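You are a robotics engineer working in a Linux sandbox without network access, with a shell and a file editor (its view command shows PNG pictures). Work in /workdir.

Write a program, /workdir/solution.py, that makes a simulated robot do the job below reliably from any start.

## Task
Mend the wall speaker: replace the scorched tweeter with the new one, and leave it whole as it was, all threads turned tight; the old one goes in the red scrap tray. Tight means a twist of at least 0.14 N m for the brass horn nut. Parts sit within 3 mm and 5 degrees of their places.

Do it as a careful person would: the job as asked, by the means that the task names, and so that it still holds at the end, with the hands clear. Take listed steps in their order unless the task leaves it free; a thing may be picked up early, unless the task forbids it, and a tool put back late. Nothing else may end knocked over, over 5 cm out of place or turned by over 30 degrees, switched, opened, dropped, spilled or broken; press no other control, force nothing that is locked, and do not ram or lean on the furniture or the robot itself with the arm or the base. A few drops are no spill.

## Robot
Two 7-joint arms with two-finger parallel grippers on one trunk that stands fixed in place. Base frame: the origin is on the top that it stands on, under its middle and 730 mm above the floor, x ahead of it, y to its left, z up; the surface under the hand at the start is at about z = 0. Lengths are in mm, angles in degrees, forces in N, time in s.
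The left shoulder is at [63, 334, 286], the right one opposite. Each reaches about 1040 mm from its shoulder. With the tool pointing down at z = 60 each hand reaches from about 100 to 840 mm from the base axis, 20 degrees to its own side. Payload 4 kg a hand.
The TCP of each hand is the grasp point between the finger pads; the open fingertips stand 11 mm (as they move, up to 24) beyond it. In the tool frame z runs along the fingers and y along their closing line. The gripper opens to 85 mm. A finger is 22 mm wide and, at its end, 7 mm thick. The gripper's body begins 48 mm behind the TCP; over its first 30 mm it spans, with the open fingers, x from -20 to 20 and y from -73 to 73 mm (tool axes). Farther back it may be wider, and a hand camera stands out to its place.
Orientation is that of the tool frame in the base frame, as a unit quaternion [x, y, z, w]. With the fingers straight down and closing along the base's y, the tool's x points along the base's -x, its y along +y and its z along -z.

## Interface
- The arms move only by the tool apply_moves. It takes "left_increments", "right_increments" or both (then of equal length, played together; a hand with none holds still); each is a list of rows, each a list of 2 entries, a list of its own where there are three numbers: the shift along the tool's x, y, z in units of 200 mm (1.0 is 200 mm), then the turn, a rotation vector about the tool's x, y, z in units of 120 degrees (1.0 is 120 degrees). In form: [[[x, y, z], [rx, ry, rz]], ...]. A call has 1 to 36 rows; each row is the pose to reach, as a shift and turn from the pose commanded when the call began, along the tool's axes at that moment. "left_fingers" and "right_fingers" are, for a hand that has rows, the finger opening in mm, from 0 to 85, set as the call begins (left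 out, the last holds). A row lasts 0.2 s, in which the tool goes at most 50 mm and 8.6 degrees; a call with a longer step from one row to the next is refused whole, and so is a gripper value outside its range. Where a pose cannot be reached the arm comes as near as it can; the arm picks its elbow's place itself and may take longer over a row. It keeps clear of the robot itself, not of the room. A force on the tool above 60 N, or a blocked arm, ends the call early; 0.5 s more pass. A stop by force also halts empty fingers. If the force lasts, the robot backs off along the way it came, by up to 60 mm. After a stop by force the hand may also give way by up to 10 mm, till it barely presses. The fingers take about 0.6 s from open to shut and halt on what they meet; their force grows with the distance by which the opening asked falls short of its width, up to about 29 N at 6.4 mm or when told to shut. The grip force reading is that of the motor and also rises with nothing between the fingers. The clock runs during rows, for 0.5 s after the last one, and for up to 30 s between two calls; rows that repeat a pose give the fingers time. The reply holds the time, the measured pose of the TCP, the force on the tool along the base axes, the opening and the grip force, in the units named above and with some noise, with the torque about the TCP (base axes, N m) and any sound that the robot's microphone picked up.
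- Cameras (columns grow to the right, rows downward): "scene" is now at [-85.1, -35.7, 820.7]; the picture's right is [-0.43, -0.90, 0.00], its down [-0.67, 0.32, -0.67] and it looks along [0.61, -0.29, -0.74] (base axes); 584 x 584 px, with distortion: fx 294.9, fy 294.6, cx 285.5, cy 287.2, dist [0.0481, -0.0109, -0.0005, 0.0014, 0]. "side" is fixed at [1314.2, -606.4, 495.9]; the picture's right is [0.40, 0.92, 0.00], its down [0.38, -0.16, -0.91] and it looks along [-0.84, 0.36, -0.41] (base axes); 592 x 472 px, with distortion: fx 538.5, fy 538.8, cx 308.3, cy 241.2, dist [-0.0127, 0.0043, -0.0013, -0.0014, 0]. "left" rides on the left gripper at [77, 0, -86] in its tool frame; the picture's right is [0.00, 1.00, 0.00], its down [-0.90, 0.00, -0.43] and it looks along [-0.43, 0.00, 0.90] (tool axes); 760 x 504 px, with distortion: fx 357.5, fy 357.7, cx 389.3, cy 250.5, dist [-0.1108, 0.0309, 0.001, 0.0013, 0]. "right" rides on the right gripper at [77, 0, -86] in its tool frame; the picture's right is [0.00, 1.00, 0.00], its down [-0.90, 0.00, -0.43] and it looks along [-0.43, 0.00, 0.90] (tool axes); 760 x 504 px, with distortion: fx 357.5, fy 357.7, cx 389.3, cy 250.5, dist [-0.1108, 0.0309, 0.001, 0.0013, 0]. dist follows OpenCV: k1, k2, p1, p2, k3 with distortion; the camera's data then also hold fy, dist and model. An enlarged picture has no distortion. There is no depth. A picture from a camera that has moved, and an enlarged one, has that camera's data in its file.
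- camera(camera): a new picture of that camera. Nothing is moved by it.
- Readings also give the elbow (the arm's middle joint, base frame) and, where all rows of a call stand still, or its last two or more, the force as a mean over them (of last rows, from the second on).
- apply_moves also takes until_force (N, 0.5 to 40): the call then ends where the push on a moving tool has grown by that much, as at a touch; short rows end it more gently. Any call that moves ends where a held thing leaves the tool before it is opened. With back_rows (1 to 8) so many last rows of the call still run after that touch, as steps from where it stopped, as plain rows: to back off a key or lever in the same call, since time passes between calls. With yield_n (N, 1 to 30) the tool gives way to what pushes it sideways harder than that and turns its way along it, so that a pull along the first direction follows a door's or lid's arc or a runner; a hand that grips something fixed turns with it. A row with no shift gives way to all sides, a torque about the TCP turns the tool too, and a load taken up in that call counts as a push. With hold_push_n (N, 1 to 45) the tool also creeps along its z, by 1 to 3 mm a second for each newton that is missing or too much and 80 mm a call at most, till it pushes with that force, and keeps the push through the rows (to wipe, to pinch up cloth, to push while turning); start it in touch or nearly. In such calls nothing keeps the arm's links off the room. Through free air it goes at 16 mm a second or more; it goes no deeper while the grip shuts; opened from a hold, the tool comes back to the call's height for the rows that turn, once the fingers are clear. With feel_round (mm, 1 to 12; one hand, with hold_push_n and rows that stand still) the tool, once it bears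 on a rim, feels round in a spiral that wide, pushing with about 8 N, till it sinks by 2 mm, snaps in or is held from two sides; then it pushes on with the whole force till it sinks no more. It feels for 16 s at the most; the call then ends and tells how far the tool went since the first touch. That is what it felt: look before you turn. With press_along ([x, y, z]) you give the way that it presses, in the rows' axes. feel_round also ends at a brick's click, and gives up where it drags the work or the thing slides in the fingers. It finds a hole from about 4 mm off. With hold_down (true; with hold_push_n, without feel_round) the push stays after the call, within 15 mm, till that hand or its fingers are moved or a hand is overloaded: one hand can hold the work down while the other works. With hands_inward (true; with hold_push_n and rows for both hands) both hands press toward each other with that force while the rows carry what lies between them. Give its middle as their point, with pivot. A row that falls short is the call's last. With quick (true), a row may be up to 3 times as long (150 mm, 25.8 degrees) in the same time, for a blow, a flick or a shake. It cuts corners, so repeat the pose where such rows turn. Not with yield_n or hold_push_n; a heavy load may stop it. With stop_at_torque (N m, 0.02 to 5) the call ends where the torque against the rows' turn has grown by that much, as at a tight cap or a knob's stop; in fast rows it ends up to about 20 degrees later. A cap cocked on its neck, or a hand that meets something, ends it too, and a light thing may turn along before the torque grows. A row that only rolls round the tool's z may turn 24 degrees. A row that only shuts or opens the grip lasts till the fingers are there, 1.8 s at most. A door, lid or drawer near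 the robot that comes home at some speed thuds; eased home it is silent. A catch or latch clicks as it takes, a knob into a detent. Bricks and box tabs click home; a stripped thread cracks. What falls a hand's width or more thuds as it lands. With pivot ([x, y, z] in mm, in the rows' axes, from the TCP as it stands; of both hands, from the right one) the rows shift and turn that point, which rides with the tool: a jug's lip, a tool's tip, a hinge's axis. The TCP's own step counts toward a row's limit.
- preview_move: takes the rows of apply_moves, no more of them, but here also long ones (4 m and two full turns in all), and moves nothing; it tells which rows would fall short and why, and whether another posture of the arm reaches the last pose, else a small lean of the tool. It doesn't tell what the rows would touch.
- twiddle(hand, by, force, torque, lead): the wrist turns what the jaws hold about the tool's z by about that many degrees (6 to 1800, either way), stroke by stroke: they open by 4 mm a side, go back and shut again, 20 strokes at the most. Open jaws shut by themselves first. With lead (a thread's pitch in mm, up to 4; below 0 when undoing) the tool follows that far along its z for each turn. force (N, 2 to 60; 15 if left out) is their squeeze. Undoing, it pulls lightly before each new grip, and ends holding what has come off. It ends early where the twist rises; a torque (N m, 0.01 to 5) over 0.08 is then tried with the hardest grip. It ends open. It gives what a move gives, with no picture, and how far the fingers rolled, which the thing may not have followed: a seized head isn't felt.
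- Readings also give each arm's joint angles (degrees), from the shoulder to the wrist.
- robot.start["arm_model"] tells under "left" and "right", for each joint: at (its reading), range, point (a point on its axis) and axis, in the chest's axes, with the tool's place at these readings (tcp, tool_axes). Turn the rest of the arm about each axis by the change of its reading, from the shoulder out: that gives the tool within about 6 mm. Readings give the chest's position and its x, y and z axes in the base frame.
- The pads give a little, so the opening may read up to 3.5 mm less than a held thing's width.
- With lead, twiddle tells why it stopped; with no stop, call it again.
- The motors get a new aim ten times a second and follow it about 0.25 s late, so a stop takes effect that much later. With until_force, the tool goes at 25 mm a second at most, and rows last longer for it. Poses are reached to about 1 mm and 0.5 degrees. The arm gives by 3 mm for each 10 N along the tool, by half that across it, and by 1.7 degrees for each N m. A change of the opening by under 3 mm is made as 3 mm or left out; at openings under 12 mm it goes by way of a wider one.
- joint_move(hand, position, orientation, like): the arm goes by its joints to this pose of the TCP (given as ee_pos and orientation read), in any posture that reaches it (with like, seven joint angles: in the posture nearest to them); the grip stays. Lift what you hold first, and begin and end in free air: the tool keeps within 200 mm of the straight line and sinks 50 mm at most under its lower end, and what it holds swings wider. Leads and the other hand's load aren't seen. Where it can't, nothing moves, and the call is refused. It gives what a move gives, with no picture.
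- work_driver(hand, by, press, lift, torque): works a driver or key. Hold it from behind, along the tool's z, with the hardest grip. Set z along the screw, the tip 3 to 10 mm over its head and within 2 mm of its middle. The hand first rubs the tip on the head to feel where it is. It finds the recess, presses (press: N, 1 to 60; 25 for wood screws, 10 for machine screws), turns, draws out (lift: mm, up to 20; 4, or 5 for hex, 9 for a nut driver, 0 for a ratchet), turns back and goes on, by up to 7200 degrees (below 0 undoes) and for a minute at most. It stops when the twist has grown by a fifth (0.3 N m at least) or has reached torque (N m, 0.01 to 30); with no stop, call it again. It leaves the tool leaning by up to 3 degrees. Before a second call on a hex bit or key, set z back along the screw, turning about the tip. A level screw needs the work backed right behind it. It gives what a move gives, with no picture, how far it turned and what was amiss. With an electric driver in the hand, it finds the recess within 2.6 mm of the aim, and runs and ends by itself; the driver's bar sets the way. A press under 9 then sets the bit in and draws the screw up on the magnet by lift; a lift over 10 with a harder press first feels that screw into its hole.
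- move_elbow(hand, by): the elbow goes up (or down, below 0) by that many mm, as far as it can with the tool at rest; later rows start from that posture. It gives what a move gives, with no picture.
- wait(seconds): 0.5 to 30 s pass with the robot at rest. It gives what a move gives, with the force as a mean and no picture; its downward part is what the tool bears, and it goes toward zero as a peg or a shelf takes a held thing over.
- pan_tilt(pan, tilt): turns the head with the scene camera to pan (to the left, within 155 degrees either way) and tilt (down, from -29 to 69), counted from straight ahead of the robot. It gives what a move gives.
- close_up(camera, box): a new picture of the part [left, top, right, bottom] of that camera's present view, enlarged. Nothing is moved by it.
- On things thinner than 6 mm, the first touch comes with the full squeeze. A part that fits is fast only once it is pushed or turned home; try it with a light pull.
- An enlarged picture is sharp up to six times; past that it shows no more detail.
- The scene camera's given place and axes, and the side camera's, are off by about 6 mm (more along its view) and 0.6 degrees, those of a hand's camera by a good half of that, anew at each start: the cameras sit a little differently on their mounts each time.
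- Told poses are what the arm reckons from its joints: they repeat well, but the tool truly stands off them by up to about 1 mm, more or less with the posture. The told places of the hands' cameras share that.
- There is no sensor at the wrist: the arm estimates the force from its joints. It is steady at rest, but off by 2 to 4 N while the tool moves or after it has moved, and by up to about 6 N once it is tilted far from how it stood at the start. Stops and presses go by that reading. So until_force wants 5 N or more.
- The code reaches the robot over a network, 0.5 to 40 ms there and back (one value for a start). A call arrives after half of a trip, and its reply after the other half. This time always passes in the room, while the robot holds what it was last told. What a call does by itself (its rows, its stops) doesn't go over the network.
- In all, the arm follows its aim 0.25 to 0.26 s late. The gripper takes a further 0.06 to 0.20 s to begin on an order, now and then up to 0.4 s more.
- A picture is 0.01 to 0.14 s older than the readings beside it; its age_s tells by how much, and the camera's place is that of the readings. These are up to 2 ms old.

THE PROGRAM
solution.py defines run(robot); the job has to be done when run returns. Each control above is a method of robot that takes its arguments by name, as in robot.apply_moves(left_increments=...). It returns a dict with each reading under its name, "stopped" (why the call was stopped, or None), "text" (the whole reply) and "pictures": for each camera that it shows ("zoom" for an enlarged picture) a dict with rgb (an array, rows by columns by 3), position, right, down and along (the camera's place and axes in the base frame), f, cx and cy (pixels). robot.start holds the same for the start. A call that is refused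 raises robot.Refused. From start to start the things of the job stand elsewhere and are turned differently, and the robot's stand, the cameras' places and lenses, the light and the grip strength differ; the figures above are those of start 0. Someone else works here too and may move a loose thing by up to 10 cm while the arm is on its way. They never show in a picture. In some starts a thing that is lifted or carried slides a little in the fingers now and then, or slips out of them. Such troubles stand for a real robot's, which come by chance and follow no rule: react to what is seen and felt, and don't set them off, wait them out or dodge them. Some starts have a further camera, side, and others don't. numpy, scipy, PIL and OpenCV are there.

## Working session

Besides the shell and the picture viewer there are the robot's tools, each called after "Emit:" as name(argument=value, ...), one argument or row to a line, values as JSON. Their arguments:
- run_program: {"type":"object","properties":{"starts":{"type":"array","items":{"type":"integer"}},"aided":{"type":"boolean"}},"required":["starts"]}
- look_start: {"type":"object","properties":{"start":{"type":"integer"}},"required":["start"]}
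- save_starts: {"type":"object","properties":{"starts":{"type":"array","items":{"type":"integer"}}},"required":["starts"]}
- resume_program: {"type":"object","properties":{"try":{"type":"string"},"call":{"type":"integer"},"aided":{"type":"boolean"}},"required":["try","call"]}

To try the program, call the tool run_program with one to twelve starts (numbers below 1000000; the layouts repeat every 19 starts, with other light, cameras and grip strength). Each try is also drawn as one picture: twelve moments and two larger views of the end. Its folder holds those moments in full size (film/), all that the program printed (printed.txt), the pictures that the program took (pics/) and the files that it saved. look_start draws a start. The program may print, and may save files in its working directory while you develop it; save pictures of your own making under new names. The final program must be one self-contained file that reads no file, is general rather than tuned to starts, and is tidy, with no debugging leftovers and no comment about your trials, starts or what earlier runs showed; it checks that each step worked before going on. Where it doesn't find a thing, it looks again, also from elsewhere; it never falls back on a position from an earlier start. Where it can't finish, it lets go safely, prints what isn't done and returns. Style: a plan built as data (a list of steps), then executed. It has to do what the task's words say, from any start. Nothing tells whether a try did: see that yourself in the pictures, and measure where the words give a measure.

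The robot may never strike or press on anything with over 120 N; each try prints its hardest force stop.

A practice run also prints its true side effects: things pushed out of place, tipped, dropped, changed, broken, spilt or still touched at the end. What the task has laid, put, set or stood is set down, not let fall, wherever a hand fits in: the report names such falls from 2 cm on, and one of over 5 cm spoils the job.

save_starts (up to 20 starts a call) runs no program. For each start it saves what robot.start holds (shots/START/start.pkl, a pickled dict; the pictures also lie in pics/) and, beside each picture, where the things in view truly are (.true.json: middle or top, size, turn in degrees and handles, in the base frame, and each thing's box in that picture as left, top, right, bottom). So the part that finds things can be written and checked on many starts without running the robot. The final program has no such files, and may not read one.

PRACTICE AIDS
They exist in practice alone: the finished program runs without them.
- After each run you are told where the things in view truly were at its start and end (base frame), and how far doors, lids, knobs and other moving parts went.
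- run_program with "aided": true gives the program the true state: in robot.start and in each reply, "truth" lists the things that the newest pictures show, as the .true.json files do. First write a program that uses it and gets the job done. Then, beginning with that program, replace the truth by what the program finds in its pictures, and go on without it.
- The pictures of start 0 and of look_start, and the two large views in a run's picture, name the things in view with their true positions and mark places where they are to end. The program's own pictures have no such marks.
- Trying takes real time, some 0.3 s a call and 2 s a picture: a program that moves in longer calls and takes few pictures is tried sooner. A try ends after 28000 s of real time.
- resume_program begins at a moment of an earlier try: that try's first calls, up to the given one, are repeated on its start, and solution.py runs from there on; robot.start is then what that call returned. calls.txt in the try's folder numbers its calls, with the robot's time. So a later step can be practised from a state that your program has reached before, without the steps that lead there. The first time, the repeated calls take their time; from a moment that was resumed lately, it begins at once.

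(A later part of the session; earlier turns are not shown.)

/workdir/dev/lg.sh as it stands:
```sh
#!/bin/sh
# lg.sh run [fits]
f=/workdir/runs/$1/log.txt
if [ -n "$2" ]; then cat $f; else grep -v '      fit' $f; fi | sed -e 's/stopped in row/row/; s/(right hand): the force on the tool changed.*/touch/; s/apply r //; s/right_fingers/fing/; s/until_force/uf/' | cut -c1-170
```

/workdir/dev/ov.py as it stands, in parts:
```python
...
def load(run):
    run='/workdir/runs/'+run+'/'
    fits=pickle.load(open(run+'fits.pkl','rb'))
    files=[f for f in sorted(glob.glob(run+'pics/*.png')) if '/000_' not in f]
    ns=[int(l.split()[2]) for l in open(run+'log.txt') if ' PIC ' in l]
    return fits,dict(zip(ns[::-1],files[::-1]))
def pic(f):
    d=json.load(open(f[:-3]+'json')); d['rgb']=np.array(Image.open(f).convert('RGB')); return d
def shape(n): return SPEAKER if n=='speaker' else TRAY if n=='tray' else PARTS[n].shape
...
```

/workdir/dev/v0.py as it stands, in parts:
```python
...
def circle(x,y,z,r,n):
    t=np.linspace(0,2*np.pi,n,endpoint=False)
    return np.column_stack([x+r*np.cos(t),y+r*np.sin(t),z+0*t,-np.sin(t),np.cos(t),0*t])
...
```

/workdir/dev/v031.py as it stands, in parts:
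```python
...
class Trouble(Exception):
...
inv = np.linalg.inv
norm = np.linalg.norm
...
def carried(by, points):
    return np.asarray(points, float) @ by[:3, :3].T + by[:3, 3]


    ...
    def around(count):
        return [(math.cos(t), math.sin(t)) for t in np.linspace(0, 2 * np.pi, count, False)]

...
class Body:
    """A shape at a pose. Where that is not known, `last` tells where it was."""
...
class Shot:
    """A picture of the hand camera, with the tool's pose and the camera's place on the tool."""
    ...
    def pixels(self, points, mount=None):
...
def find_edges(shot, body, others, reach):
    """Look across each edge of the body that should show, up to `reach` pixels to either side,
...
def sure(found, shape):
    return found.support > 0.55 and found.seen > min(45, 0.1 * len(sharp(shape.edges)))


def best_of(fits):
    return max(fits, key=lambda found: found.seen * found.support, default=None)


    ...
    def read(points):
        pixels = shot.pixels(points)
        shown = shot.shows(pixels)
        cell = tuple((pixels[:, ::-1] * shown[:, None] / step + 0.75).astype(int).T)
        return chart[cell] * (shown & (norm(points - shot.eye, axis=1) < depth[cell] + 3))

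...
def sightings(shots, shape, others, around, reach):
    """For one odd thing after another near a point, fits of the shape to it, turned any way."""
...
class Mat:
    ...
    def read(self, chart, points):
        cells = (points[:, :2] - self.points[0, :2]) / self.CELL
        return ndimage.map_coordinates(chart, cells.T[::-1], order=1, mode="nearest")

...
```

```bash
cd /workdir && for s in 101; do echo "#### $s"; sh dev/lg.sh 031_start$s | sed -n '/c280 /,$p' | grep -v PIC | cut -c1-200 | head -60; done
```

```text
#### 101
  c280 t895 [115.5 -89.8 47.7 y-59.5 t-35.6 -0.5] o51.7 F [-0.3, 1.5, -1.8] q3 5 q5 23 q7 44 {'uf': 25}  
> free_spot old tweeter
      [129.6 18.6 35.8 y-120.0 t0.0 90.0] tool [119.4 24.7 42.8 y150.2 t55.4 0.1] cpu 0.8
> put
  c281 t898 [116.3 -89.8 246.0 y-59.4 t-35.6 -0.7] o51.7 F [1.0, 0.2, -0.7] q3 5 q5 24 q7 55   
  c282 t909 joint r [119.1 24.6 245.7 y150.4 t55.5 0.1] o51.7 F [-0.3, 0.5, -2.2] q3 2 q5 53 q7 -133   
  c283 t912 [119.2 24.9 64.1 y150.4 t55.5 0.1] o51.7 F [-1.0, 1.3, -1.3] q3 3 q5 60 q7 -155   
> check_grip
     grip [-12.55  -0.22  -5.9 ] lean 145.4 seen [-12.55  -0.22  -5.9 ]
  c285 t912 [119.1 24.5 57.5 y150.3 t55.5 0.1] o51.7 F [-2.4, 1.9, -0.5] q3 3 q5 60 q7 -156   
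  c286 t915 [119.3 24.4 41.9 y150.4 t55.5 0.1] o51.7 F [-2.2, 0.8, -1.9] q3 4 q5 60 q7 -157 {'uf': 5} STOP row 10 touch
  c287 t916 [119.4 24.3 41.8 y150.4 t55.5 0.1] o51.7 F [-1.6, 0.8, -1.9] q3 4 q5 60 q7 -157 {'uf': 5} STOP row 3 touch
> let_go
  c288 t917 [119.5 24.2 41.8 y150.4 t55.5 0.1] o66.4 F [-1.3, 0.9, -2.7] q3 4 q5 60 q7 -157 {'fing': 66.0}  
  c289 t918 [140.6 12.5 58.5 y150.5 t55.3 0.1] o66.4 F [0.1, 1.0, -2.3] q3 3 q5 57 q7 -156   
  c290 t920 [172.9 -6.0 84.2 y150.4 t55.5 0.1] o66.4 F [-1.6, 3.2, -0.9] q3 1 q5 53 q7 -153   
> search old tweeter
  c291 t921 [173.0 -5.2 210.1 y150.3 t55.4 0.1] o66.4 F [-1.7, 1.7, 1.6] q3 0 q5 50 q7 -140   
  c292 t932 joint r [43.1 28.3 250.0 y-90.1 t0.0 -0.1] o66.4 F [-0.7, 1.4, 0.5] q3 -2 q5 1 q7 51   
  c293 t933 [43.0 28.3 250.0 y-90.1 t0.0 -0.1] o85.3 F [-0.5, 1.3, 0.4] q3 -2 q5 1 q7 51 {'fing': 85.0}  
  c295 t935 [183.7 27.7 250.1 y-90.1 t0.0 -0.1] o85.3 F [0.6, 1.4, 0.6] q3 -5 q5 1 q7 39 {'fing': 85.0}  
  c297 t947 [183.3 28.4 360.5 y-90.1 t0.0 -0.1] o85.3 F [0.4, 2.0, -0.5] q3 -5 q5 1 q7 39   
  c298 t950 [59.6 359.5 359.9 y-90.1 t0.0 -0.1] o85.3 F [1.1, 1.5, 0.8] q3 15 q5 -2 q7 96   
  c299 t952 [59.6 359.0 323.8 y-90.1 t0.0 -0.1] o85.3 F [0.4, 2.2, -0.1] q3 15 q5 -3 q7 96 {'fing': 85.0}  
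  c301 t954 [200.3 358.9 323.2 y-90.1 t0.0 -0.1] o85.3 F [1.4, -0.1, 1.8] q3 13 q5 2 q7 92 {'fing': 85.0}  
      found [121.3 323.8 79.1 y176.3 t-27.2 61.7] tilt 83 low 53.4 cpu 21.8
> approach old tweeter
> best_grasp old tweeter
      pinch 0 [121.4 336.5 86.8 y-90.1 t53.1 0.0] 76 cpu 0.1
  c303 t967 joint r [149.5 372.3 241.1 y-89.6 t35.4 -8.7] o85.3 F [2.3, 0.4, 1.0] q3 4 q5 -24 q7 135  STOP stopped (right hand): the arm was blocked; the commanded pose i
  c304 t968 [146.5 369.4 240.5 y-88.1 t36.3 -7.7] o76.4 F [-0.3, -3.0, 3.6] q3 4 q5 -24 q7 136 {'fing': 76.0} STOP row 2 (right hand): the arm was blocked; the commanded 
!  approach Trouble('the hand did not arrive: row 2 (right hand): the arm was blocked; the commanded pose is now the measured one')
!  lay_aside Trouble('the hand did not arrive: row 2 (right hand): the arm was blocked; the commanded pose is now the measured one')
!  scrap Trouble('the hand did not arrive: row 2 (right hand): the arm was blocked; the commanded pose is now the measured one')
> recover old tweeter
  c305 t969 wait r [146.4 369.4 240.5 y-88.1 t36.3 -7.5] o76.4 F [0.9, 1.0, 1.8] q3 4 q5 -24 q7 136 {'seconds': 1}  the right forearm leant on something, up to 24 N harde
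> let_go
  c306 t970 [149.0 366.6 247.2 y-87.5 t37.3 -8.2] o76.4 F [-0.4, -0.3, 1.1] q3 3 q5 -24 q7 136  STOP row 3 (right hand): the arm was blocked; the commanded pose is now th
!  let_go Trouble('the hand did not arrive: row 3 (right hand): the arm was blocked; the commanded pose is now the measured one')
!  recover Trouble('the hand did not arrive: row 3 (right hand): the arm was blocked; the commanded pose is now the measured one')
> recover old tweeter
  c307 t972 wait r [149.2 366.5 247.6 y-87.5 t37.3 -8.0] o76.4 F [1.5, 1.8, 0.1] q3 3 q5 -24 q7 136 {'seconds': 1}  hardest press of base, trunk or arm so far: 43 N stops
> let_go
  c308 t973 [151.4 364.6 258.2 y-86.9 t37.8 -8.3] o76.4 F [3.6, 1.7, 1.9] q3 3 q5 -24 q7 136  STOP row 4 (right hand): the arm was blocked; the commanded pose is now the 
!  let_go Trouble('the hand did not arrive: row 4 (right hand): the arm was blocked; the commanded pose is now the measured one')
!  recover Trouble('the hand did not arrive: row 4 (right hand): the arm was blocked; the commanded pose is now the measured one')
> recover old tweeter
  c309 t974 wait r [151.3 364.3 258.1 y-87.0 t37.7 -8.4] o76.4 F [3.4, 1.8, 2.0] q3 3 q5 -24 q7 136 {'seconds': 1}  hardest press of base, trunk or arm so far: 43 N stops
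> let_go
  c310 t976 [150.4 364.9 264.4 y-86.2 t38.0 -8.6] o76.4 F [2.5, -2.2, 0.1] q3 3 q5 -24 q7 135  STOP row 3 (right hand): the arm was blocked (forearm on something outside)
!  let_go Trouble('the hand did not arrive: row 3 (right hand): the arm was blocked (forearm on something outside); the commanded pose is now the measured one')
!  recover Trouble('the hand did not arrive: row 3 (right hand): the arm was blocked (forearm on something outside); the commanded pose is now the measured one')
  c311 t977 wait r [150.2 364.9 264.4 y-86.2 t38.0 -8.6] o76.4 F [2.8, -2.4, 0.2] q3 3 q5 -24 q7 135 {'seconds': 1}  the right forearm leant on something, up to 6 N harde
> let_go
  c312 t978 [151.2 364.3 271.9 y-85.6 t38.3 -8.8] o76.4 F [2.0, 0.2, 1.5] q3 3 q5 -23 q7 135  STOP row 3 (right hand): the arm was blocked; the commanded pose is now the 
!  let_go Trouble('the hand did not arrive: row 3 (right hand): the arm was blocked; the commanded pose is now the measured one')
```

View /workdir/runs/031_start101/film.png

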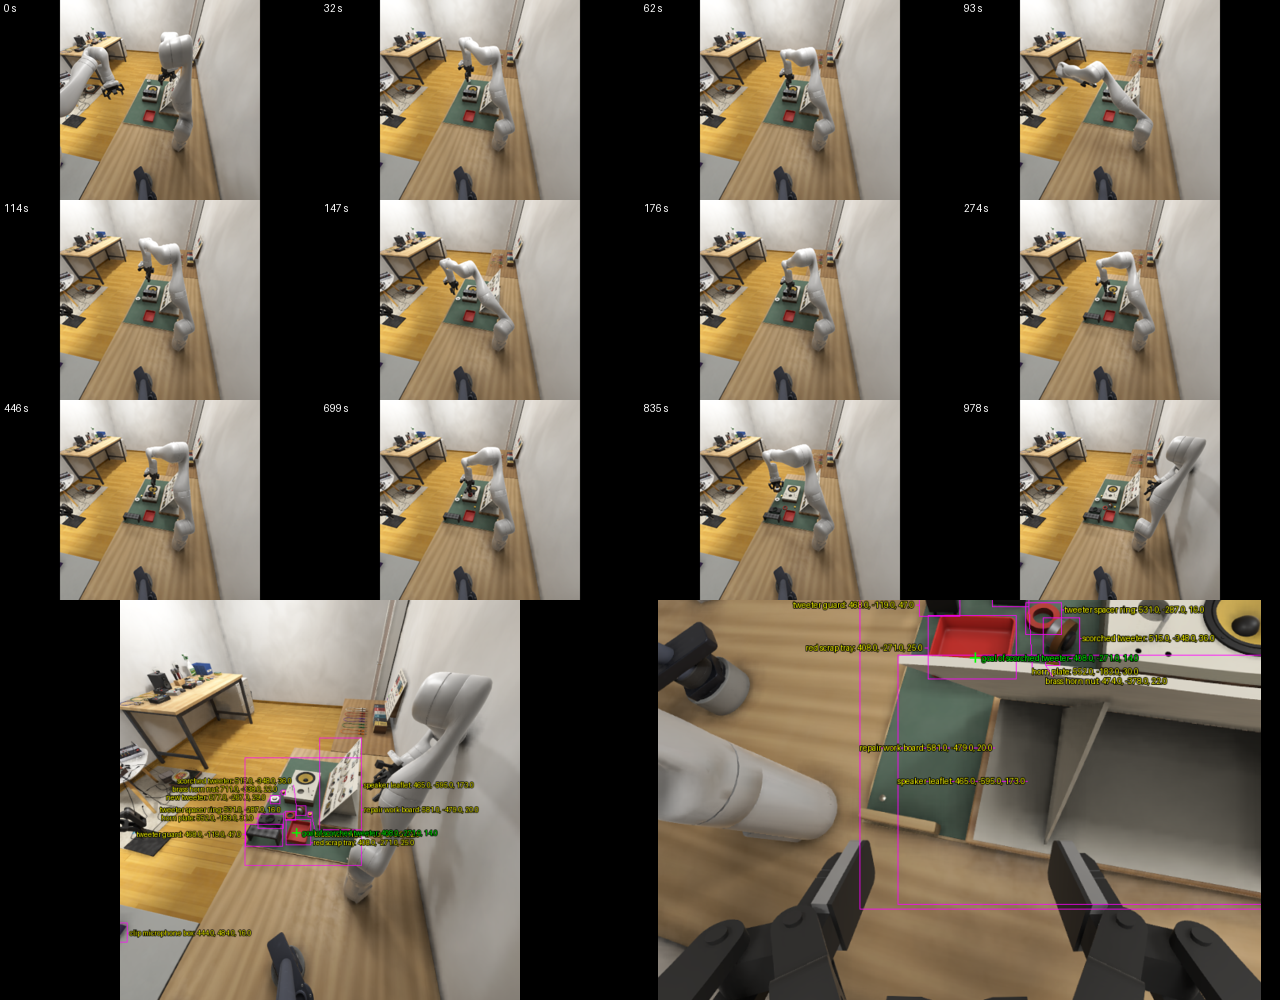

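```bash
cd /workdir && for s in 103; do echo "#### $s"; sh dev/lg.sh 031_start$s f | sed -n '/PRACTICE DROP/,$p' | grep -v 'free 111111' | cut -c1-170 | head -60; done; sh dev/lg.sh 031_start107 | sed -n '/PRACTICE DROP first/,$p' | cut -c1-170 | head -32
```

```text
#### 103
## PRACTICE DROP new tweeter [-293.9 59.9 39.8 y-44.8 t0.0 0.3]
  c32 t80 [-291.6 62.2 114.7 y-135.0 t20.0 -0.1] o60.0 F [1.6, -0.2, -1.2] q3 3 q5 -14 q7 32 {'fing': 60.0}  
  c33 t82 [-291.6 62.2 114.4 y-135.0 t19.9 0.1] o0.0 F [1.7, -0.1, -1.4] q3 3 q5 -14 q7 32 {'fing': 0.0}  
!  put Trouble('practice drop')
!  lay_aside Trouble('practice drop')
!  bring_near Trouble('practice drop')
> recover new tweeter
  c34 t83 wait r [-291.6 62.2 114.4 y-135.0 t19.9 0.1] o0.0 F [1.7, -0.2, -1.4] q3 3 q5 -14 q7 32 {'seconds': 1}  
> let_go
  c35 t84 [-291.6 62.2 114.4 y-135.0 t19.9 0.1] o14.0 F [1.7, -0.2, -1.4] q3 3 q5 -14 q7 32 {'fing': 14.0}  
  c36 t86 [-284.3 70.4 143.4 y-135.0 t20.0 0.1] o14.0 F [2.6, 0.8, -1.5] q3 3 q5 -13 q7 32   
  c37 t87 [-273.7 80.8 185.1 y-135.0 t19.9 -0.1] o14.0 F [3.0, 1.7, -1.9] q3 3 q5 -13 q7 32   
  c38 t90 [0.3 0.9 290.1 y-90.0 t-0.1 -0.0] o84.8 F [-0.8, 1.3, -1.9] q3 0 q5 0 q7 52 {'fing': 85.0}  
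  c39 PIC 11 zoom 1.0
      fit speaker p11 [-0.1 0.1 10.0 y0.0 t0.0 0.0] d [-0.13  0.07  0.  ] [0. 0. 0.] sup 1.00 242 free 110001
=== step 2 call 39
> bring_near new tweeter
> lay_aside new tweeter
> approach new tweeter
> search new tweeter
  c40 t93 joint r [-284.2 87.9 235.1 y-160.7 t20.2 0.0] o84.8 F [1.5, 1.7, -1.7] q3 1 q5 -1 q7 0   
  c41 t94 [-284.0 87.6 235.0 y-160.7 t20.2 0.0] o84.8 F [1.3, 1.5, -1.5] q3 1 q5 -1 q7 0 {'fing': 85.0}  
  c42 PIC 12 zoom 1.0
  c43 t96 [-184.5 76.3 246.5 y-157.2 t9.9 0.3] o84.8 F [-0.4, 1.9, -1.0] q3 0 q5 0 q7 0 {'fing': 85.0}  
  c44 PIC 13 zoom 1.0
  c45 t108 [-332.9 99.0 159.5 y-162.6 t25.0 0.3] o84.8 F [-1.7, 1.3, 0.6] q3 1 q5 -1 q7 0 {'fing': 85.0}  
  c46 PIC 14 zoom 2.3
  c47 t110 [-225.5 90.7 169.9 y-159.5 t10.2 -0.1] o84.8 F [1.6, 1.3, -1.0] q3 1 q5 -1 q7 0 {'fing': 85.0}  
  c48 PIC 15 zoom 2.1
      found [-317.6 82.2 36.2 y178.8 t-57.1 21.4] tilt 66 low 10.7 cpu 21.8
> best_grasp new tweeter
      pinch 0 [-313.9 82.9 48.2 y-48.3 t-23.7 13.7] 76 cpu 0.1
  c49 t123 [-224.9 90.5 210.1 y-159.6 t10.2 -0.1] o84.8 F [1.4, 0.8, -2.2] q3 1 q5 -1 q7 0   
  c50 t128 joint r [-269.0 70.9 210.5 y-48.4 t-23.8 13.8] o84.8 F [-0.7, 1.5, -0.8] q3 0 q5 21 q7 99   
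  c51 t130 [-268.9 71.1 136.3 y-48.4 t-23.7 13.8] o76.0 F [-1.3, 2.5, -0.8] q3 0 q5 23 q7 95 {'fing': 76.0}  
  c52 PIC 16 zoom 1.0
      fit new tweeter p16 [-304.5 68.8 28.6 y48.2 t-13.5 -62.3] d [ 0.69 -0.75 -1.24] [-0.12 -0.46 -0.  ] sup 0.22 33 free 110001
      fit new tweeter p16 [-330.4 91.6 10.0 y-134.7 t0.0 0.0] d [-1.8  -8.37  0.  ] [0. 0. 0.] sup 0.15 29 free 110001
      fit new tweeter p16 [-178.8 172.7 10.0 y-134.7 t0.0 0.0] d [-2.59 -4.14  0.  ] [0. 0. 0.] sup 0.09 16 free 110001
      fit new tweeter p16 [-377.1 -103.3 10.0 y-134.7 t0.0 0.0] d [-1.42 -0.59  0.  ] [0. 0. 0.] sup 0.00 0 free 110001
      fit new tweeter p16 [-238.5 250.5 10.0 y-134.7 t0.0 0.0] d [-9.95 -2.25  0.  ] [0. 0. 0.] sup 0.16 33 free 110001
      fit new tweeter p16 [-221.6 170.4 10.0 y-134.7 t0.0 0.0] d [-2.38  1.62  0.  ] [0. 0. 0.] sup 0.13 27 free 110001
      fit new tweeter p16 [-202.8 280.4 10.0 y-134.7 t0.0 0.0] d [0.74 0.59 0.  ] [0. 0. 0.] sup 0.16 31 free 110001
> approach new tweeter
> search new tweeter
  c53 t132 [-269.1 71.0 209.8 y-48.4 t-23.7 13.8] o76.0 F [-1.1, 1.6, -3.2] q3 0 q5 21 q7 99   
  c54 t138 joint r [-287.2 113.7 226.2 y-162.2 t24.8 0.2] o76.0 F [1.3, 1.9, -1.7] q3 0 q5 0 q7 0   
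  c55 t139 [-287.2 113.6 226.2 y-162.7 t24.8 0.2] o84.8 F [2.1, 2.2, -1.6] q3 1 q5 0 q7 0 {'fing': 85.0}  
  c56 PIC 17 zoom 1.0
  c57 t141 [-206.6 98.0 246.6 y-159.3 t10.2 0.0] o84.8 F [-0.7, 0.5, -1.5] q3 0 q5 0 q7 0 {'fing': 85.0}  
  c58 PIC 18 zoom 1.0
  c59 t153 [-333.5 99.7 159.7 y-162.8 t25.0 0.0] o84.8 F [0.2, 0.8, -2.1] q3 1 q5 -1 q7 0 {'fing': 85.0}  
  c60 PIC 19 zoom 2.3
  c61 t155 [-225.7 91.1 170.4 y-159.7 t10.2 0.2] o84.8 F [0.2, 1.7, 0.4] q3 0 q5 0 q7 0 {'fing': 85.0}  
  c62 PIC 20 zoom 2.1
      found [-317.6 82.4 35.7 y-2.4 t57.4 -20.8] tilt 66 low 10.5 cpu 21.3
> best_grasp new tweeter
      pinch 0 [-313.9 82.9 47.6 y-48.4 t-23.9 13.7] 76 cpu 0.1
  c63 t167 [-225.9 90.9 209.1 y-159.7 t10.0 0.2] o84.8 F [0.3, 2.2, -1.8] q3 1 q5 0 q7 0   
  c64 t173 joint r [-268.7 71.0 210.2 y-48.6 t-23.9 13.8] o84.8 F [1.2, 2.2, -1.9] q3 0 q5 21 q7 99   
## PRACTICE DROP first nut [-5.0 -65.1 131.2 y0.1 t0.1 -0.2]
  c354 t937 [-0.4 -47.7 170.5 y-89.9 t0.4 0.2] o30.3 F [0.2, 0.4, -1.4] q3 -4 q5 2 q7 48 {'fing': 30.0}  
  c355 t938 [-0.4 -47.7 170.3 y-89.9 t0.4 0.2] o0.0 F [0.3, 0.3, -1.6] q3 -4 q5 2 q7 48 {'fing': 0.0}  
!  insert Trouble('practice drop')
!  screw_on Trouble('practice drop')
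> recover first nut
  c356 t939 wait r [-0.4 -47.7 170.3 y-89.9 t0.4 0.2] o0.0 F [0.3, 0.3, -1.6] q3 -4 q5 2 q7 48 {'seconds': 1}  
> let_go
  c357 t940 [-0.4 -47.7 170.3 y-89.9 t0.4 0.2] o14.1 F [0.3, 0.3, -1.5] q3 -4 q5 2 q7 48 {'fing': 14.0}  
  c358 t942 [-0.3 -47.5 200.2 y-89.9 t0.5 0.2] o14.1 F [-0.8, 0.7, -1.3] q3 -4 q5 2 q7 48   
  c359 t943 [0.1 -47.5 245.2 y-89.9 t0.4 0.2] o14.1 F [0.0, 0.3, -0.9] q3 -4 q5 2 q7 48   
  c360 t944 [0.3 0.0 289.7 y-89.8 t-0.1 0.2] o85.2 F [0.4, 0.7, -0.3] q3 -4 q5 2 q7 51 {'fing': 85.0}  
  c361 PIC 95 zoom 1.0
=== step 12 call 361
> screw_on first nut
> approach first nut
> search first nut
  c362 t946 [-69.2 -48.0 249.5 y-89.7 t-0.2 0.2] o85.2 F [0.7, 0.9, -1.6] q3 -3 q5 3 q7 52 {'fing': 85.0}  
  c363 PIC 96 zoom 1.0
  c364 t948 [70.5 -47.0 250.1 y-89.7 t0.3 -0.0] o85.2 F [-0.9, 0.3, -0.2] q3 -5 q5 2 q7 43 {'fing': 85.0}  
  c365 PIC 97 zoom 1.0
  c366 t957 [-110.0 -91.6 140.5 y-142.6 t4.9 -0.2] o85.2 F [-0.3, -0.1, -1.0] q3 7 q5 -6 q7 2 {'fing': 85.0}  
  c367 PIC 98 zoom 2.3
  c368 t960 [21.8 -97.5 141.0 y-89.9 t0.2 0.1] o85.2 F [0.7, 0.1, -2.7] q3 -2 q5 2 q7 43 {'fing': 85.0}  
  c369 PIC 99 zoom 2.3
      found [-48.5 -97.2 20.4 y98.4 t0.0 89.9] tilt 90 low 10.0 cpu 14.1
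> best_grasp first nut
!  best_grasp Trouble('the hand cannot get at the first nut')
!  approach Trouble('the hand cannot get at the first nut')
!  screw_on Trouble('the hand cannot get at the first nut')
> recover first nut
  c370 t971 wait r [21.8 -97.5 141.0 y-90.0 t0.2 0.1] o85.2 F [0.7, 0.0, -2.8] q3 -2 q5 2 q7 43 {'seconds': 1}  
```

```bash
cd /workdir && cat dev/ts.py; cat dev/ov.py; sh dev/lg.sh 031_start101 f | sed -n '/c291 /,/c303 /p' | cut -c1-140 | awk '!/sup 0.[012]/' | head -60
```

```text
# ts.py run statefile name pic,pic : general finder offline
import sys,time
exec(open('/workdir/dev/ov.py').read().split("if __name__")[0])
np.set_printoptions(suppress=True,precision=1,linewidth=200)
LOG=[];_fit=fit
def fit(shots,body,*a,**k):
    f=_fit(shots,body,*a,**k); LOG.append((body.pose,f)); return f
def scene(run,state,name):
    d=pickle.load(open(glob.glob(f'/workdir/runs/{run}/{state}*.pkl')[0],'rb'))
    others=[Body(SPEAKER,d['speaker']),Body(TRAY,d['tray'])]+[Body(PARTS[n].shape,p) for n,p in d['parts'].items() if n!=name and p is not None]
    others+=[Body(Shape([block(VAGUE,h[0],h[1],(-1,0),NO_EDGES)]),p) for h,p in d['mat']['clutter']]
    return d,others
def openings(run):
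    o=85;r={}
    for l in open(f'/workdir/runs/{run}/log.txt'):
        w=l.split()
        if ' PIC ' in l: r[int(w[2])]=o
        elif ' F [' in l: o=float(l.split('] o')[1].split()[0])
    return r
def test(run,state,name,ns,reach=250):
    fits,files=load(run); d,others=scene(run,state,name); op=openings(run); sh=PARTS[name].shape
    shots=[Shot(pic(files[n]),d['arm']['mount'],d['arm']['balance'],op[n]) for n in ns]
    around=d['parts'][name] if d['parts'][name] is not None else d['speaker']
    t=t1=time.time(); del LOG[:]
    for f in sightings(shots,sh,others,around[:3,3],reach):
        if sure(f,sh): break
    res=[f for g,f in LOG]
    for g,f in sorted(LOG,key=lambda x:-x[1].seen*x[1].support)[:5]:
        S=inv(d['speaker']); b=Body(sh,f.pose)
        print('  guess',carried(S,Body(sh,g).middle),'tilt %3.0f'%angle_between(g[:3,2],UP),'-> ',carried(S,b.middle),'tilt %3.0f low %.1f'%(angle_between(f.pose[:3,2],UP),b.points[:,2].min()),'sup %.2f'%f.support,f.seen)
    print('time %.1f %.1f'%(t1-t,time.time()-t1))
    ims=[]
    best=max(res,key=lambda f:f.seen*f.support) if res else None
    for n,shot in zip(ns,shots):
        im=np.ascontiguousarray((255*(pic(files[n])['rgb'][:,:,::-1]/255.)**.75).astype(np.uint8))
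        rd=oddness(shot,sh,others); ch=[c.cell_contents for c in rd.__closure__ if getattr(c.cell_contents,'dtype',None)==np.float32][0]
        ch=cv2.cvtColor(cv2.resize((127+127*ch).clip(0,255).astype(np.uint8),im.shape[1::-1]),cv2.COLOR_GRAY2BGR)
        crop=im*0
        if best:
            b=Body(sh,best.pose); px=shot.pixels(b.points); c=px.mean(0); k=min(8,380/np.ptp(px,axis=0).max())
            crop=cv2.warpAffine(im,np.array([[k,0,380-k*c[0]],[0,k,252-k*c[1]]]),im.shape[1::-1],flags=cv2.INTER_CUBIC)
            m=find_edges(shot,b,others,2); q=shot.pixels(carried(b.pose,sh.edges[m.keep,:3]))
            ok=m.found&(norm(q-m.target,axis=1)<1.5*shot.zoom)
            for x,o,te in zip((q-c)*k+(380,252),ok,m.telling): cv2.circle(crop,tuple(int(v) for v in x),3 if te else 2,((0,255,0) if o else (0,0,255)) if te else (255,200,0),-1)
        ims.append(cv2.resize(np.hstack([im,ch,crop]),None,fx=.55,fy=.55,interpolation=cv2.INTER_AREA))
    return np.vstack(ims)
if __name__=='__main__':
    a=sys.argv[1:]; out=[]
    while a:
        print(a[:4]); out.append(test(a[0],a[1],a[2].replace('_',' '),list(map(int,a[3].split(','))))); a=a[4:]
    cv2.imwrite('/workdir/pics/ov.png',np.vstack(out))
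# ov.py run pic[,pic..] : overlay the fits of these pictures
import sys,pickle,json,glob
exec(''.join(open('/workdir/src/'+f).read() for f in ('a_model.py','b_vision.py')))
from PIL import Image
def load(run):
    run='/workdir/runs/'+run+'/'
    fits=pickle.load(open(run+'fits.pkl','rb'))
    files=[f for f in sorted(glob.glob(run+'pics/*.png')) if '/000_' not in f]
    ns=[int(l.split()[2]) for l in open(run+'log.txt') if ' PIC ' in l]
    return fits,dict(zip(ns[::-1],files[::-1]))
def pic(f):
    d=json.load(open(f[:-3]+'json')); d['rgb']=np.array(Image.open(f).convert('RGB')); return d
def shape(n): return SPEAKER if n=='speaker' else TRAY if n=='tray' else PARTS[n].shape
def draw(shot,name,P,im,col,others=()):
    s=shape(name); q=carried(P,s.edges[:,:3]); d=cast(shot.eye,q,[*others,Body(s,P),shot.hand])[0]; ok=d>norm(q-shot.eye,axis=1)-1.5
    for x in shot.pixels(q[ok]): cv2.circle(im,tuple(int(v*16) for v in x),12,col,-1,cv2.LINE_AA,4)
if __name__=='__main__':
    fits,files=load(sys.argv[1]); ims=[]
    for n in map(int,sys.argv[2].split(',')):
        im=np.ascontiguousarray((255*(pic(files[n])['rgb'][:,:,::-1]/255.)**.75).astype(np.uint8))
        fs=[f for f in fits if f['pic']==n]
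        for name in {f['name'] for f in fs}:
            if len(sys.argv)>3: break
            f=max((f for f in fs if f['name']==name),key=lambda f:f['support'])
            draw(Shot(pic(files[n]),f['mount'],f['balance'],f['opening']),name,f['pose'],im,(0,255,0) if f['support']>.55 else (0,0,255))
        cv2.putText(im,str(n),(5,20),0,.7,(0,255,255),2); ims.append(cv2.resize(im,(608,403),interpolation=cv2.INTER_AREA))
    if len(ims)>1 and len(ims)%2: ims.append(ims[0]*0)
    out=ims[0] if len(ims)==1 else np.vstack([np.hstack(ims[i:i+2]) for i in range(0,len(ims),2)])
    cv2.imwrite('/workdir/pics/ov.png',out)
  c291 t921 [173.0 -5.2 210.1 y150.3 t55.4 0.1] o66.4 F [-1.7, 1.7, 1.6] q3 0 q5 50 q7 -140   
  c292 t932 joint r [43.1 28.3 250.0 y-90.1 t0.0 -0.1] o66.4 F [-0.7, 1.4, 0.5] q3 -2 q5 1 q7 51   
  c293 t933 [43.0 28.3 250.0 y-90.1 t0.0 -0.1] o85.3 F [-0.5, 1.3, 0.4] q3 -2 q5 1 q7 51 {'fing': 85.0}  
  c294 PIC 75 zoom 1.0
  c295 t935 [183.7 27.7 250.1 y-90.1 t0.0 -0.1] o85.3 F [0.6, 1.4, 0.6] q3 -5 q5 1 q7 39 {'fing': 85.0}  
  c296 PIC 76 zoom 1.0
      fit old tweeter p75 [-2.6 -2.2 51.2 y-0.1 t0.4 13.6] d [-2.62 -2.17 -2.77] [13.59 -0.44  0.  ] sup 0.49 25 free 111111
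      fit old tweeter p75 [117.4 403.0 61.7 y70.8 t-32.4 9.7] d [ 0.34  1.64 -0.37] [ 3.02 -2.46  0.  ] sup 0.39 127 free 111111
      fit old tweeter p75 [129.8 369.4 83.9 y29.0 t-17.3 27.2] d [-7.86 11.64 -0.01] [ 1.07 -2.54  0.  ] sup 0.39 133 free 111111
      fit old tweeter p75 [120.1 402.3 56.9 y-90.2 t30.9 25.4] d [-3.89  2.36  1.3 ] [ 3.81 -7.14 -0.  ] sup 0.31 116 free 111111
      fit old tweeter p75 [134.0 397.0 57.4 y39.3 t-25.0 36.4] d [0.23 3.56 3.68] [18.93 -9.21  0.  ] sup 0.33 115 free 111111
      fit old tweeter p75 [113.7 386.6 4.0 y106.8 t-34.7 7.3] d [ 38.61 -11.    14.86] [  5.56 -15.93   0.  ] sup 0.38 162 free 111111
      fit old tweeter p75 [130.0 408.6 -11.9 y173.0 t-3.4 37.1] d [ 14.74 -75.22  29.97] [-17.64   4.41  -0.  ] sup 0.40 132 free 111111
  c297 t947 [183.3 28.4 360.5 y-90.1 t0.0 -0.1] o85.3 F [0.4, 2.0, -0.5] q3 -5 q5 1 q7 39   
  c298 t950 [59.6 359.5 359.9 y-90.1 t0.0 -0.1] o85.3 F [1.1, 1.5, 0.8] q3 15 q5 -2 q7 96   
  c299 t952 [59.6 359.0 323.8 y-90.1 t0.0 -0.1] o85.3 F [0.4, 2.2, -0.1] q3 15 q5 -3 q7 96 {'fing': 85.0}  
  c300 PIC 77 zoom 2.3
  c301 t954 [200.3 358.9 323.2 y-90.1 t0.0 -0.1] o85.3 F [1.4, -0.1, 1.8] q3 13 q5 2 q7 92 {'fing': 85.0}  
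  c302 PIC 78 zoom 2.3
      fit old tweeter p77 [166.2 303.4 41.0 y170.2 t31.5 54.6] d [-9.68 -0.94  8.01] [-5.7  -4.54 -0.  ] sup 0.38 68 free 111111
      fit old tweeter p77 [121.3 305.0 76.8 y176.3 t-27.2 61.7] d [-12.4   34.38   1.45] [-20.16   5.57   0.  ] sup 0.61 192 free 111111
      fit old tweeter p77 [158.4 306.9 61.0 y-164.0 t67.4 21.5] d [19.14 12.49  5.29] [-2.44 18.43  0.  ] sup 0.52 173 free 111111
      fit old tweeter p77 [124.0 304.7 80.5 y179.6 t-1.0 82.2] d [ 5.72 51.18  5.05] [-7.86 15.03 -0.  ] sup 0.63 146 free 111111
      fit old tweeter p77 [150.6 305.9 69.3 y-160.9 t70.2 18.5] d [24.14 10.79  3.52] [-7.28 17.06  0.  ] sup 0.56 189 free 111111
      fit old tweeter p77 [123.8 302.6 44.5 y152.6 t67.4 17.5] d [ 4.3  -3.07  6.43] [ -6.27 -10.08   0.  ] sup 0.33 65 free 111111
      fit old tweeter p77 [154.8 308.5 46.7 y-179.9 t-1.4 83.7] d [-0.43 11.48 10.93] [-6.35 26.67  0.  ] sup 0.38 124 free 111111
      fit old tweeter p77 [134.2 305.4 75.3 y179.7 t-3.0 81.7] d [-4.29 44.73  7.55] [ -5.89 -15.44   0.  ] sup 0.61 140 free 111111
      fit old tweeter p77 [165.8 303.1 40.7 y-99.3 t-73.9 2.0] d [ -9.33 -13.12   3.59] [-7.12 -2.15  0.  ] sup 0.36 72 free 111111
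      found [121.3 323.8 79.1 y176.3 t-27.2 61.7] tilt 83 low 53.4 cpu 21.8
> approach old tweeter
> best_grasp old tweeter
      pinch 0 [121.4 336.5 86.8 y-90.1 t53.1 0.0] 76 cpu 0.1
  c303 t967 joint r [149.5 372.3 241.1 y-89.6 t35.4 -8.7] o85.3 F [2.3, 0.4, 1.0] q3 4 q5 -24 q7 135  STOP stopped (right hand): the arm was
```

```bash
cd /workdir && python - <<'X'
s=open('dev/ts.py').read()
s=s.replace("""    for f in sightings(shots,sh,others,around[:3,3],reach):
        if sure(f,sh): break
""","""    for fs in sightings(shots,sh,others,around[:3,3],reach):
        f=best_of(fs); print('  sighting',carried(inv(d['speaker']),Body(sh,f.pose).middle),'sup %.2f'%f.support,f.seen)
""")
open('dev/ts.py','w').write(s)
X
ls runs/031_start101/*.pkl | xargs -n1 basename | tr '\n' ' '; python dev/ts.py 031_start101 state_08_c229 old_tweeter 75,76 031_start103 state_02_c39 new_tweeter 16 031_start103 state_02_c39 new_tweeter 14,15
```

```text
fits.pkl rec_02_c37.pkl rec_08_c223.pkl rec_08_c304.pkl rec_08_c306.pkl rec_08_c308.pkl state_02_c21.pkl state_02_c45.pkl state_03_c72.pkl state_04_c93.pkl state_05_c131.pkl state_06_c163.pkl state_07_c184.pkl state_08_c206.pkl state_08_c229.pkl ['031_start101', 'state_08_c229', 'old_tweeter', '75,76']
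  sighting [111.5  28.2  24.9] sup 0.78 241
  sighting [ 69.7 284.4  90.9] sup 0.28 107
  sighting [ 11.1 407.7   8.1] sup 0.24 89
  sighting [ 11.1 407.7   8.1] sup 0.24 89
  guess [112.2  29.2  21.2] tilt  90 ->  [111.5  28.2  24.9] tilt  94 low 8.6 sup 0.78 241
  guess [111.5  26.6  29.5] tilt  71 ->  [111.5  28.3  25. ] tilt  94 low 8.6 sup 0.77 241
  guess [113.2  30.8  22.3] tilt  75 ->  [111.4  28.2  24.9] tilt  94 low 8.6 sup 0.79 215
  guess [111.8  22.9  27.7] tilt  83 ->  [111.4  28.2  24.9] tilt  93 low 8.8 sup 0.76 220
  guess [ 59.4 324.4  64.9] tilt   0 ->  [ 69.7 284.4  90.9] tilt  34 low 74.2 sup 0.28 107
time 0.0 35.2
['031_start103', 'state_02_c39', 'new_tweeter', '16']
  sighting [-206.4  148.4   82.3] sup 0.25 22
  sighting [-329.5   96.2    2. ] sup 0.27 48
  sighting [-189.2   88.3  120.8] sup 0.42 18
  sighting [-192.6  102.2  142.1] sup 0.36 20
  guess [-300.6   82.1   41.4] tilt  90 ->  [-329.5   96.2    2. ] tilt  88 low -13.9 sup 0.27 48
  guess [-302.8   77.8   31.7] tilt   0 ->  [-309.6   78.3   31. ] tilt  18 low 16.9 sup 0.26 50
  guess [-302.1   71.    34.4] tilt   0 ->  [-346.4   99.3  -10.1] tilt  37 low -26.9 sup 0.23 47
  guess [-314.    72.4   33.7] tilt  63 ->  [-357.8   97.5  -13. ] tilt  66 low -28.4 sup 0.23 43
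  guess [-305.8   79.1   32.7] tilt  85 ->  [-326.9   88.3    7.7] tilt  86 low -8.2 sup 0.22 34
time 0.0 18.9
['031_start103', 'state_02_c39', 'new_tweeter', '14,15']
time 0.0 2.0
```

View /workdir/pics/ov.png

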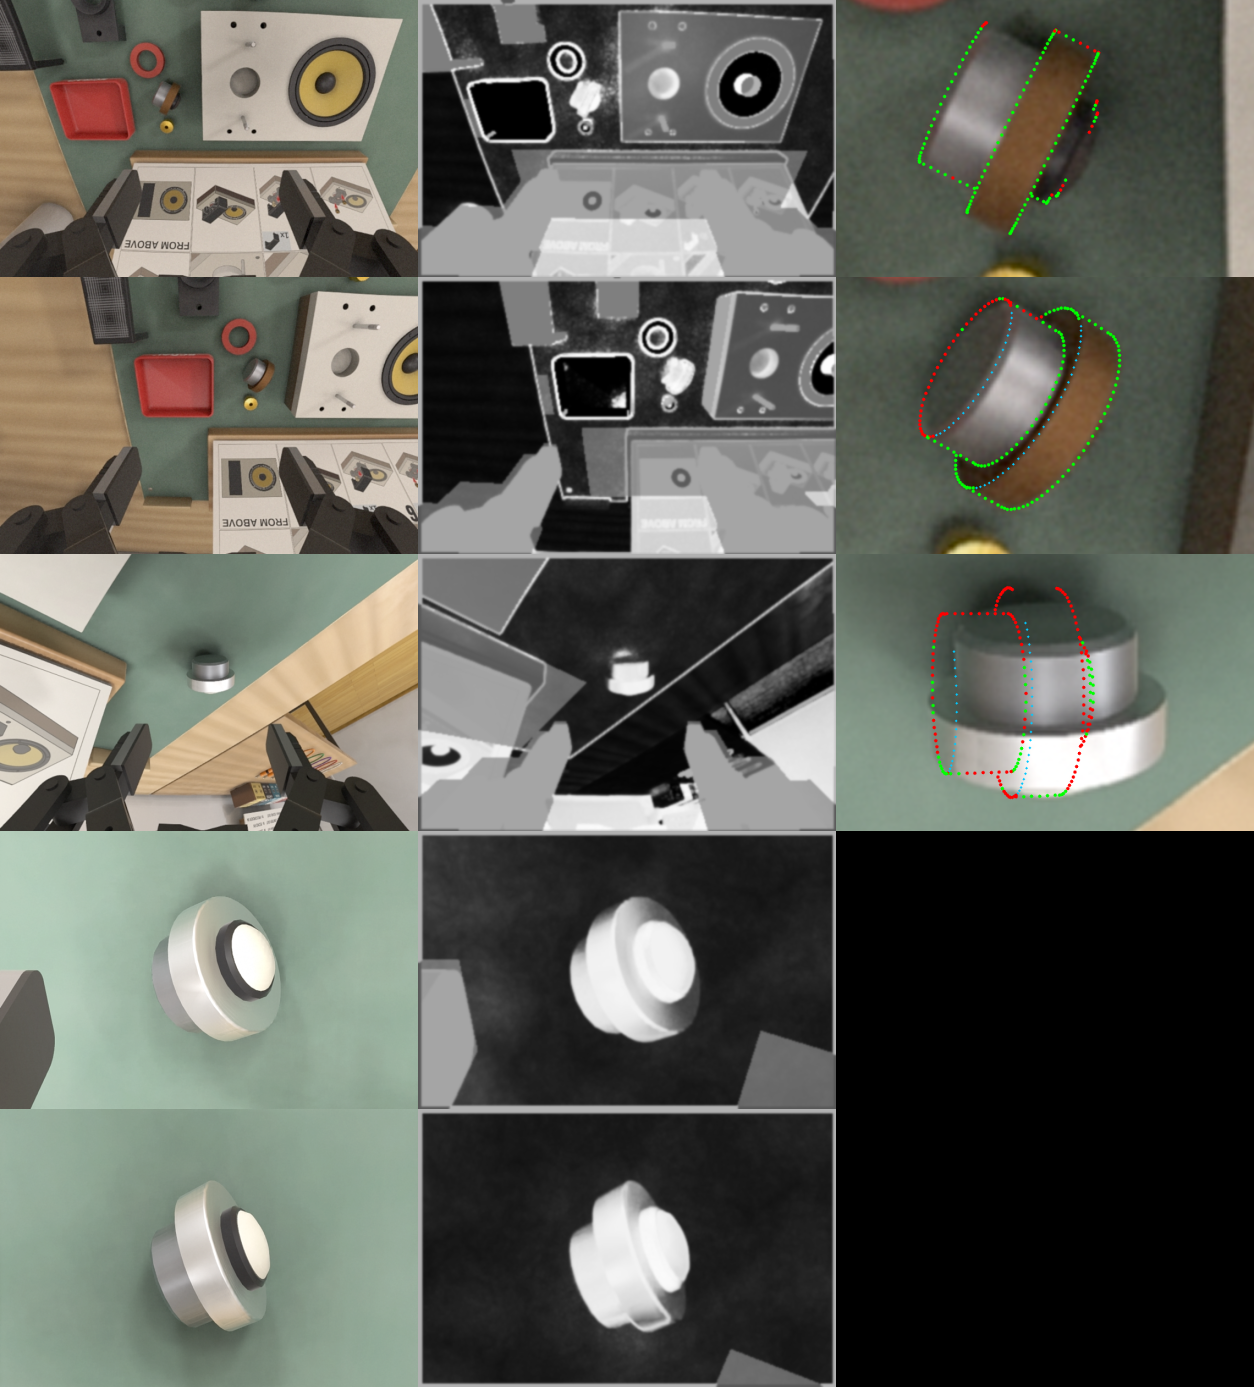

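```bash
cd /workdir && cat > dev/one.py <<'X'
# one.py run name pic[:idx] ... : enlarged overlay of the logged fit (first or idx-th for that picture)
import sys
exec(open('/workdir/dev/ov.py').read().split("if __name__")[0])
def crop(run,name,n,idx=0,W=420):
    fits,files=load(run); fs=[f for f in fits if f['pic']==n and f['name']==name]
    f=fs[idx] if idx is not None else max(fs,key=lambda f:f['support'])
    shot=Shot(pic(files[n]),f['mount'],f['balance'],f['opening']); sh=shape(name); others=[Body(shape(a),p) for a,p in f['others']]
    im=np.ascontiguousarray((255*(pic(files[n])['rgb'][:,:,::-1]/255.)**.75).astype(np.uint8))
    b=Body(sh,f['pose']); px=shot.pixels(b.points); c=px.mean(0); k=min(8,.75*W/np.ptp(px,axis=0).max())
    out=cv2.warpAffine(im,np.array([[k,0,W/2-k*c[0]],[0,k,W/2-k*c[1]]]),(W,W),flags=cv2.INTER_CUBIC)
    m=find_edges(shot,b,others,2); q=shot.pixels(carried(b.pose,sh.edges[m.keep,:3])); ok=m.found&(norm(q-m.target,axis=1)<1.5*shot.zoom)
    for x,o,te in zip((q-c)*k+W/2,ok,m.telling): cv2.circle(out,tuple(int(v) for v in x),2,((0,255,0) if o else (0,0,255)) if te else (255,200,0),-1)
    cv2.putText(out,'%s %d %.2f'%(run[-3:],n,f['support']),(5,20),0,.6,(0,255,255),2); return out
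ims=[]
for a in sys.argv[1:]:
    run,name,ns=a.split(':')
    for n in ns.split(','): ims.append(crop(run,name.replace('_',' '),int(n.rstrip('b')),None if n.endswith('b') else 0))
while len(ims)%3: ims.append(ims[0]*0)
cv2.imwrite('/workdir/pics/ov.png',np.vstack([np.hstack(ims[i:i+3]) for i in range(0,len(ims),3)]))
X
python dev/one.py 031_start103:new_tweeter:16,14b 031_start107:first_nut:98b
```

```text
(no output)
```

View /workdir/pics/ov.png

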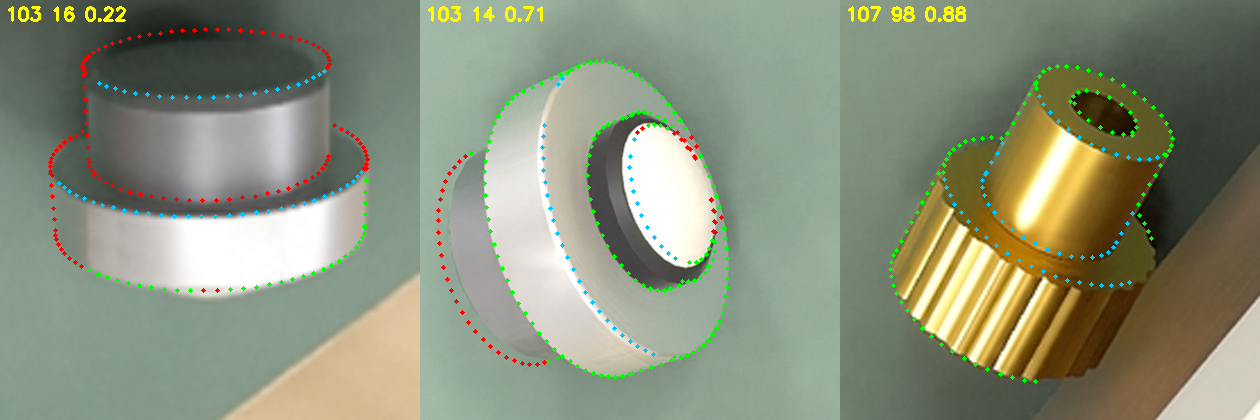

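```bash
cd /workdir && cat > /tmp/m.py <<'X'
import glob,pickle
exec(open('/workdir/dev/ov.py').read().split("if __name__")[0])
np.set_printoptions(suppress=True,precision=0,linewidth=200)
ims=[]
for r in sorted(glob.glob('runs/031_*')):
    fs=glob.glob(r+'/state_02*')
    if not fs: continue
    d=pickle.load(open(fs[0],'rb')); m=d['mat']; S=inv(d['speaker'])
    print(r[-3:],[(carried(S,p[:3,3])[:2].round().tolist(),h[:2].round().tolist()) for h,p in m['clutter']])
    im=np.dstack([(m['to_border']>0)*120,(m['to_border']>0)*120,(m['to_strange']<0)*255]).astype(np.uint8); ims.append(im)
while len(ims)%4: ims.append(ims[0]*0)
cv2.imwrite('pics/ov.png',np.vstack([np.hstack(ims[i:i+4]) for i in range(0,len(ims),4)]))
X
python /tmp/m.py
```

```text
100 [([-18.0, 228.0], [290.0, 93.0])]
101 [([337.0, 70.0], [37.0, 8.0]), ([-385.0, -128.0], [24.0, 17.0]), ([-18.0, 228.0], [296.0, 92.0])]
102 [([336.0, 70.0], [40.0, 8.0]), ([-382.0, -135.0], [23.0, 18.0]), ([-5.0, 228.0], [291.0, 93.0])]
103 [([-13.0, 229.0], [289.0, 93.0])]
104 [([-15.0, 229.0], [291.0, 93.0])]
105 [([-393.0, -94.0], [8.0, 8.0]), ([-20.0, 229.0], [291.0, 93.0])]
106 [([-29.0, 229.0], [293.0, 93.0])]
107 [([-25.0, 228.0], [288.0, 92.0])]
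109 [([-44.0, 228.0], [287.0, 92.0])]
110 [([-11.0, 229.0], [288.0, 93.0])]
111 [([335.0, 60.0], [38.0, 10.0]), ([-13.0, 228.0], [291.0, 92.0])]
```

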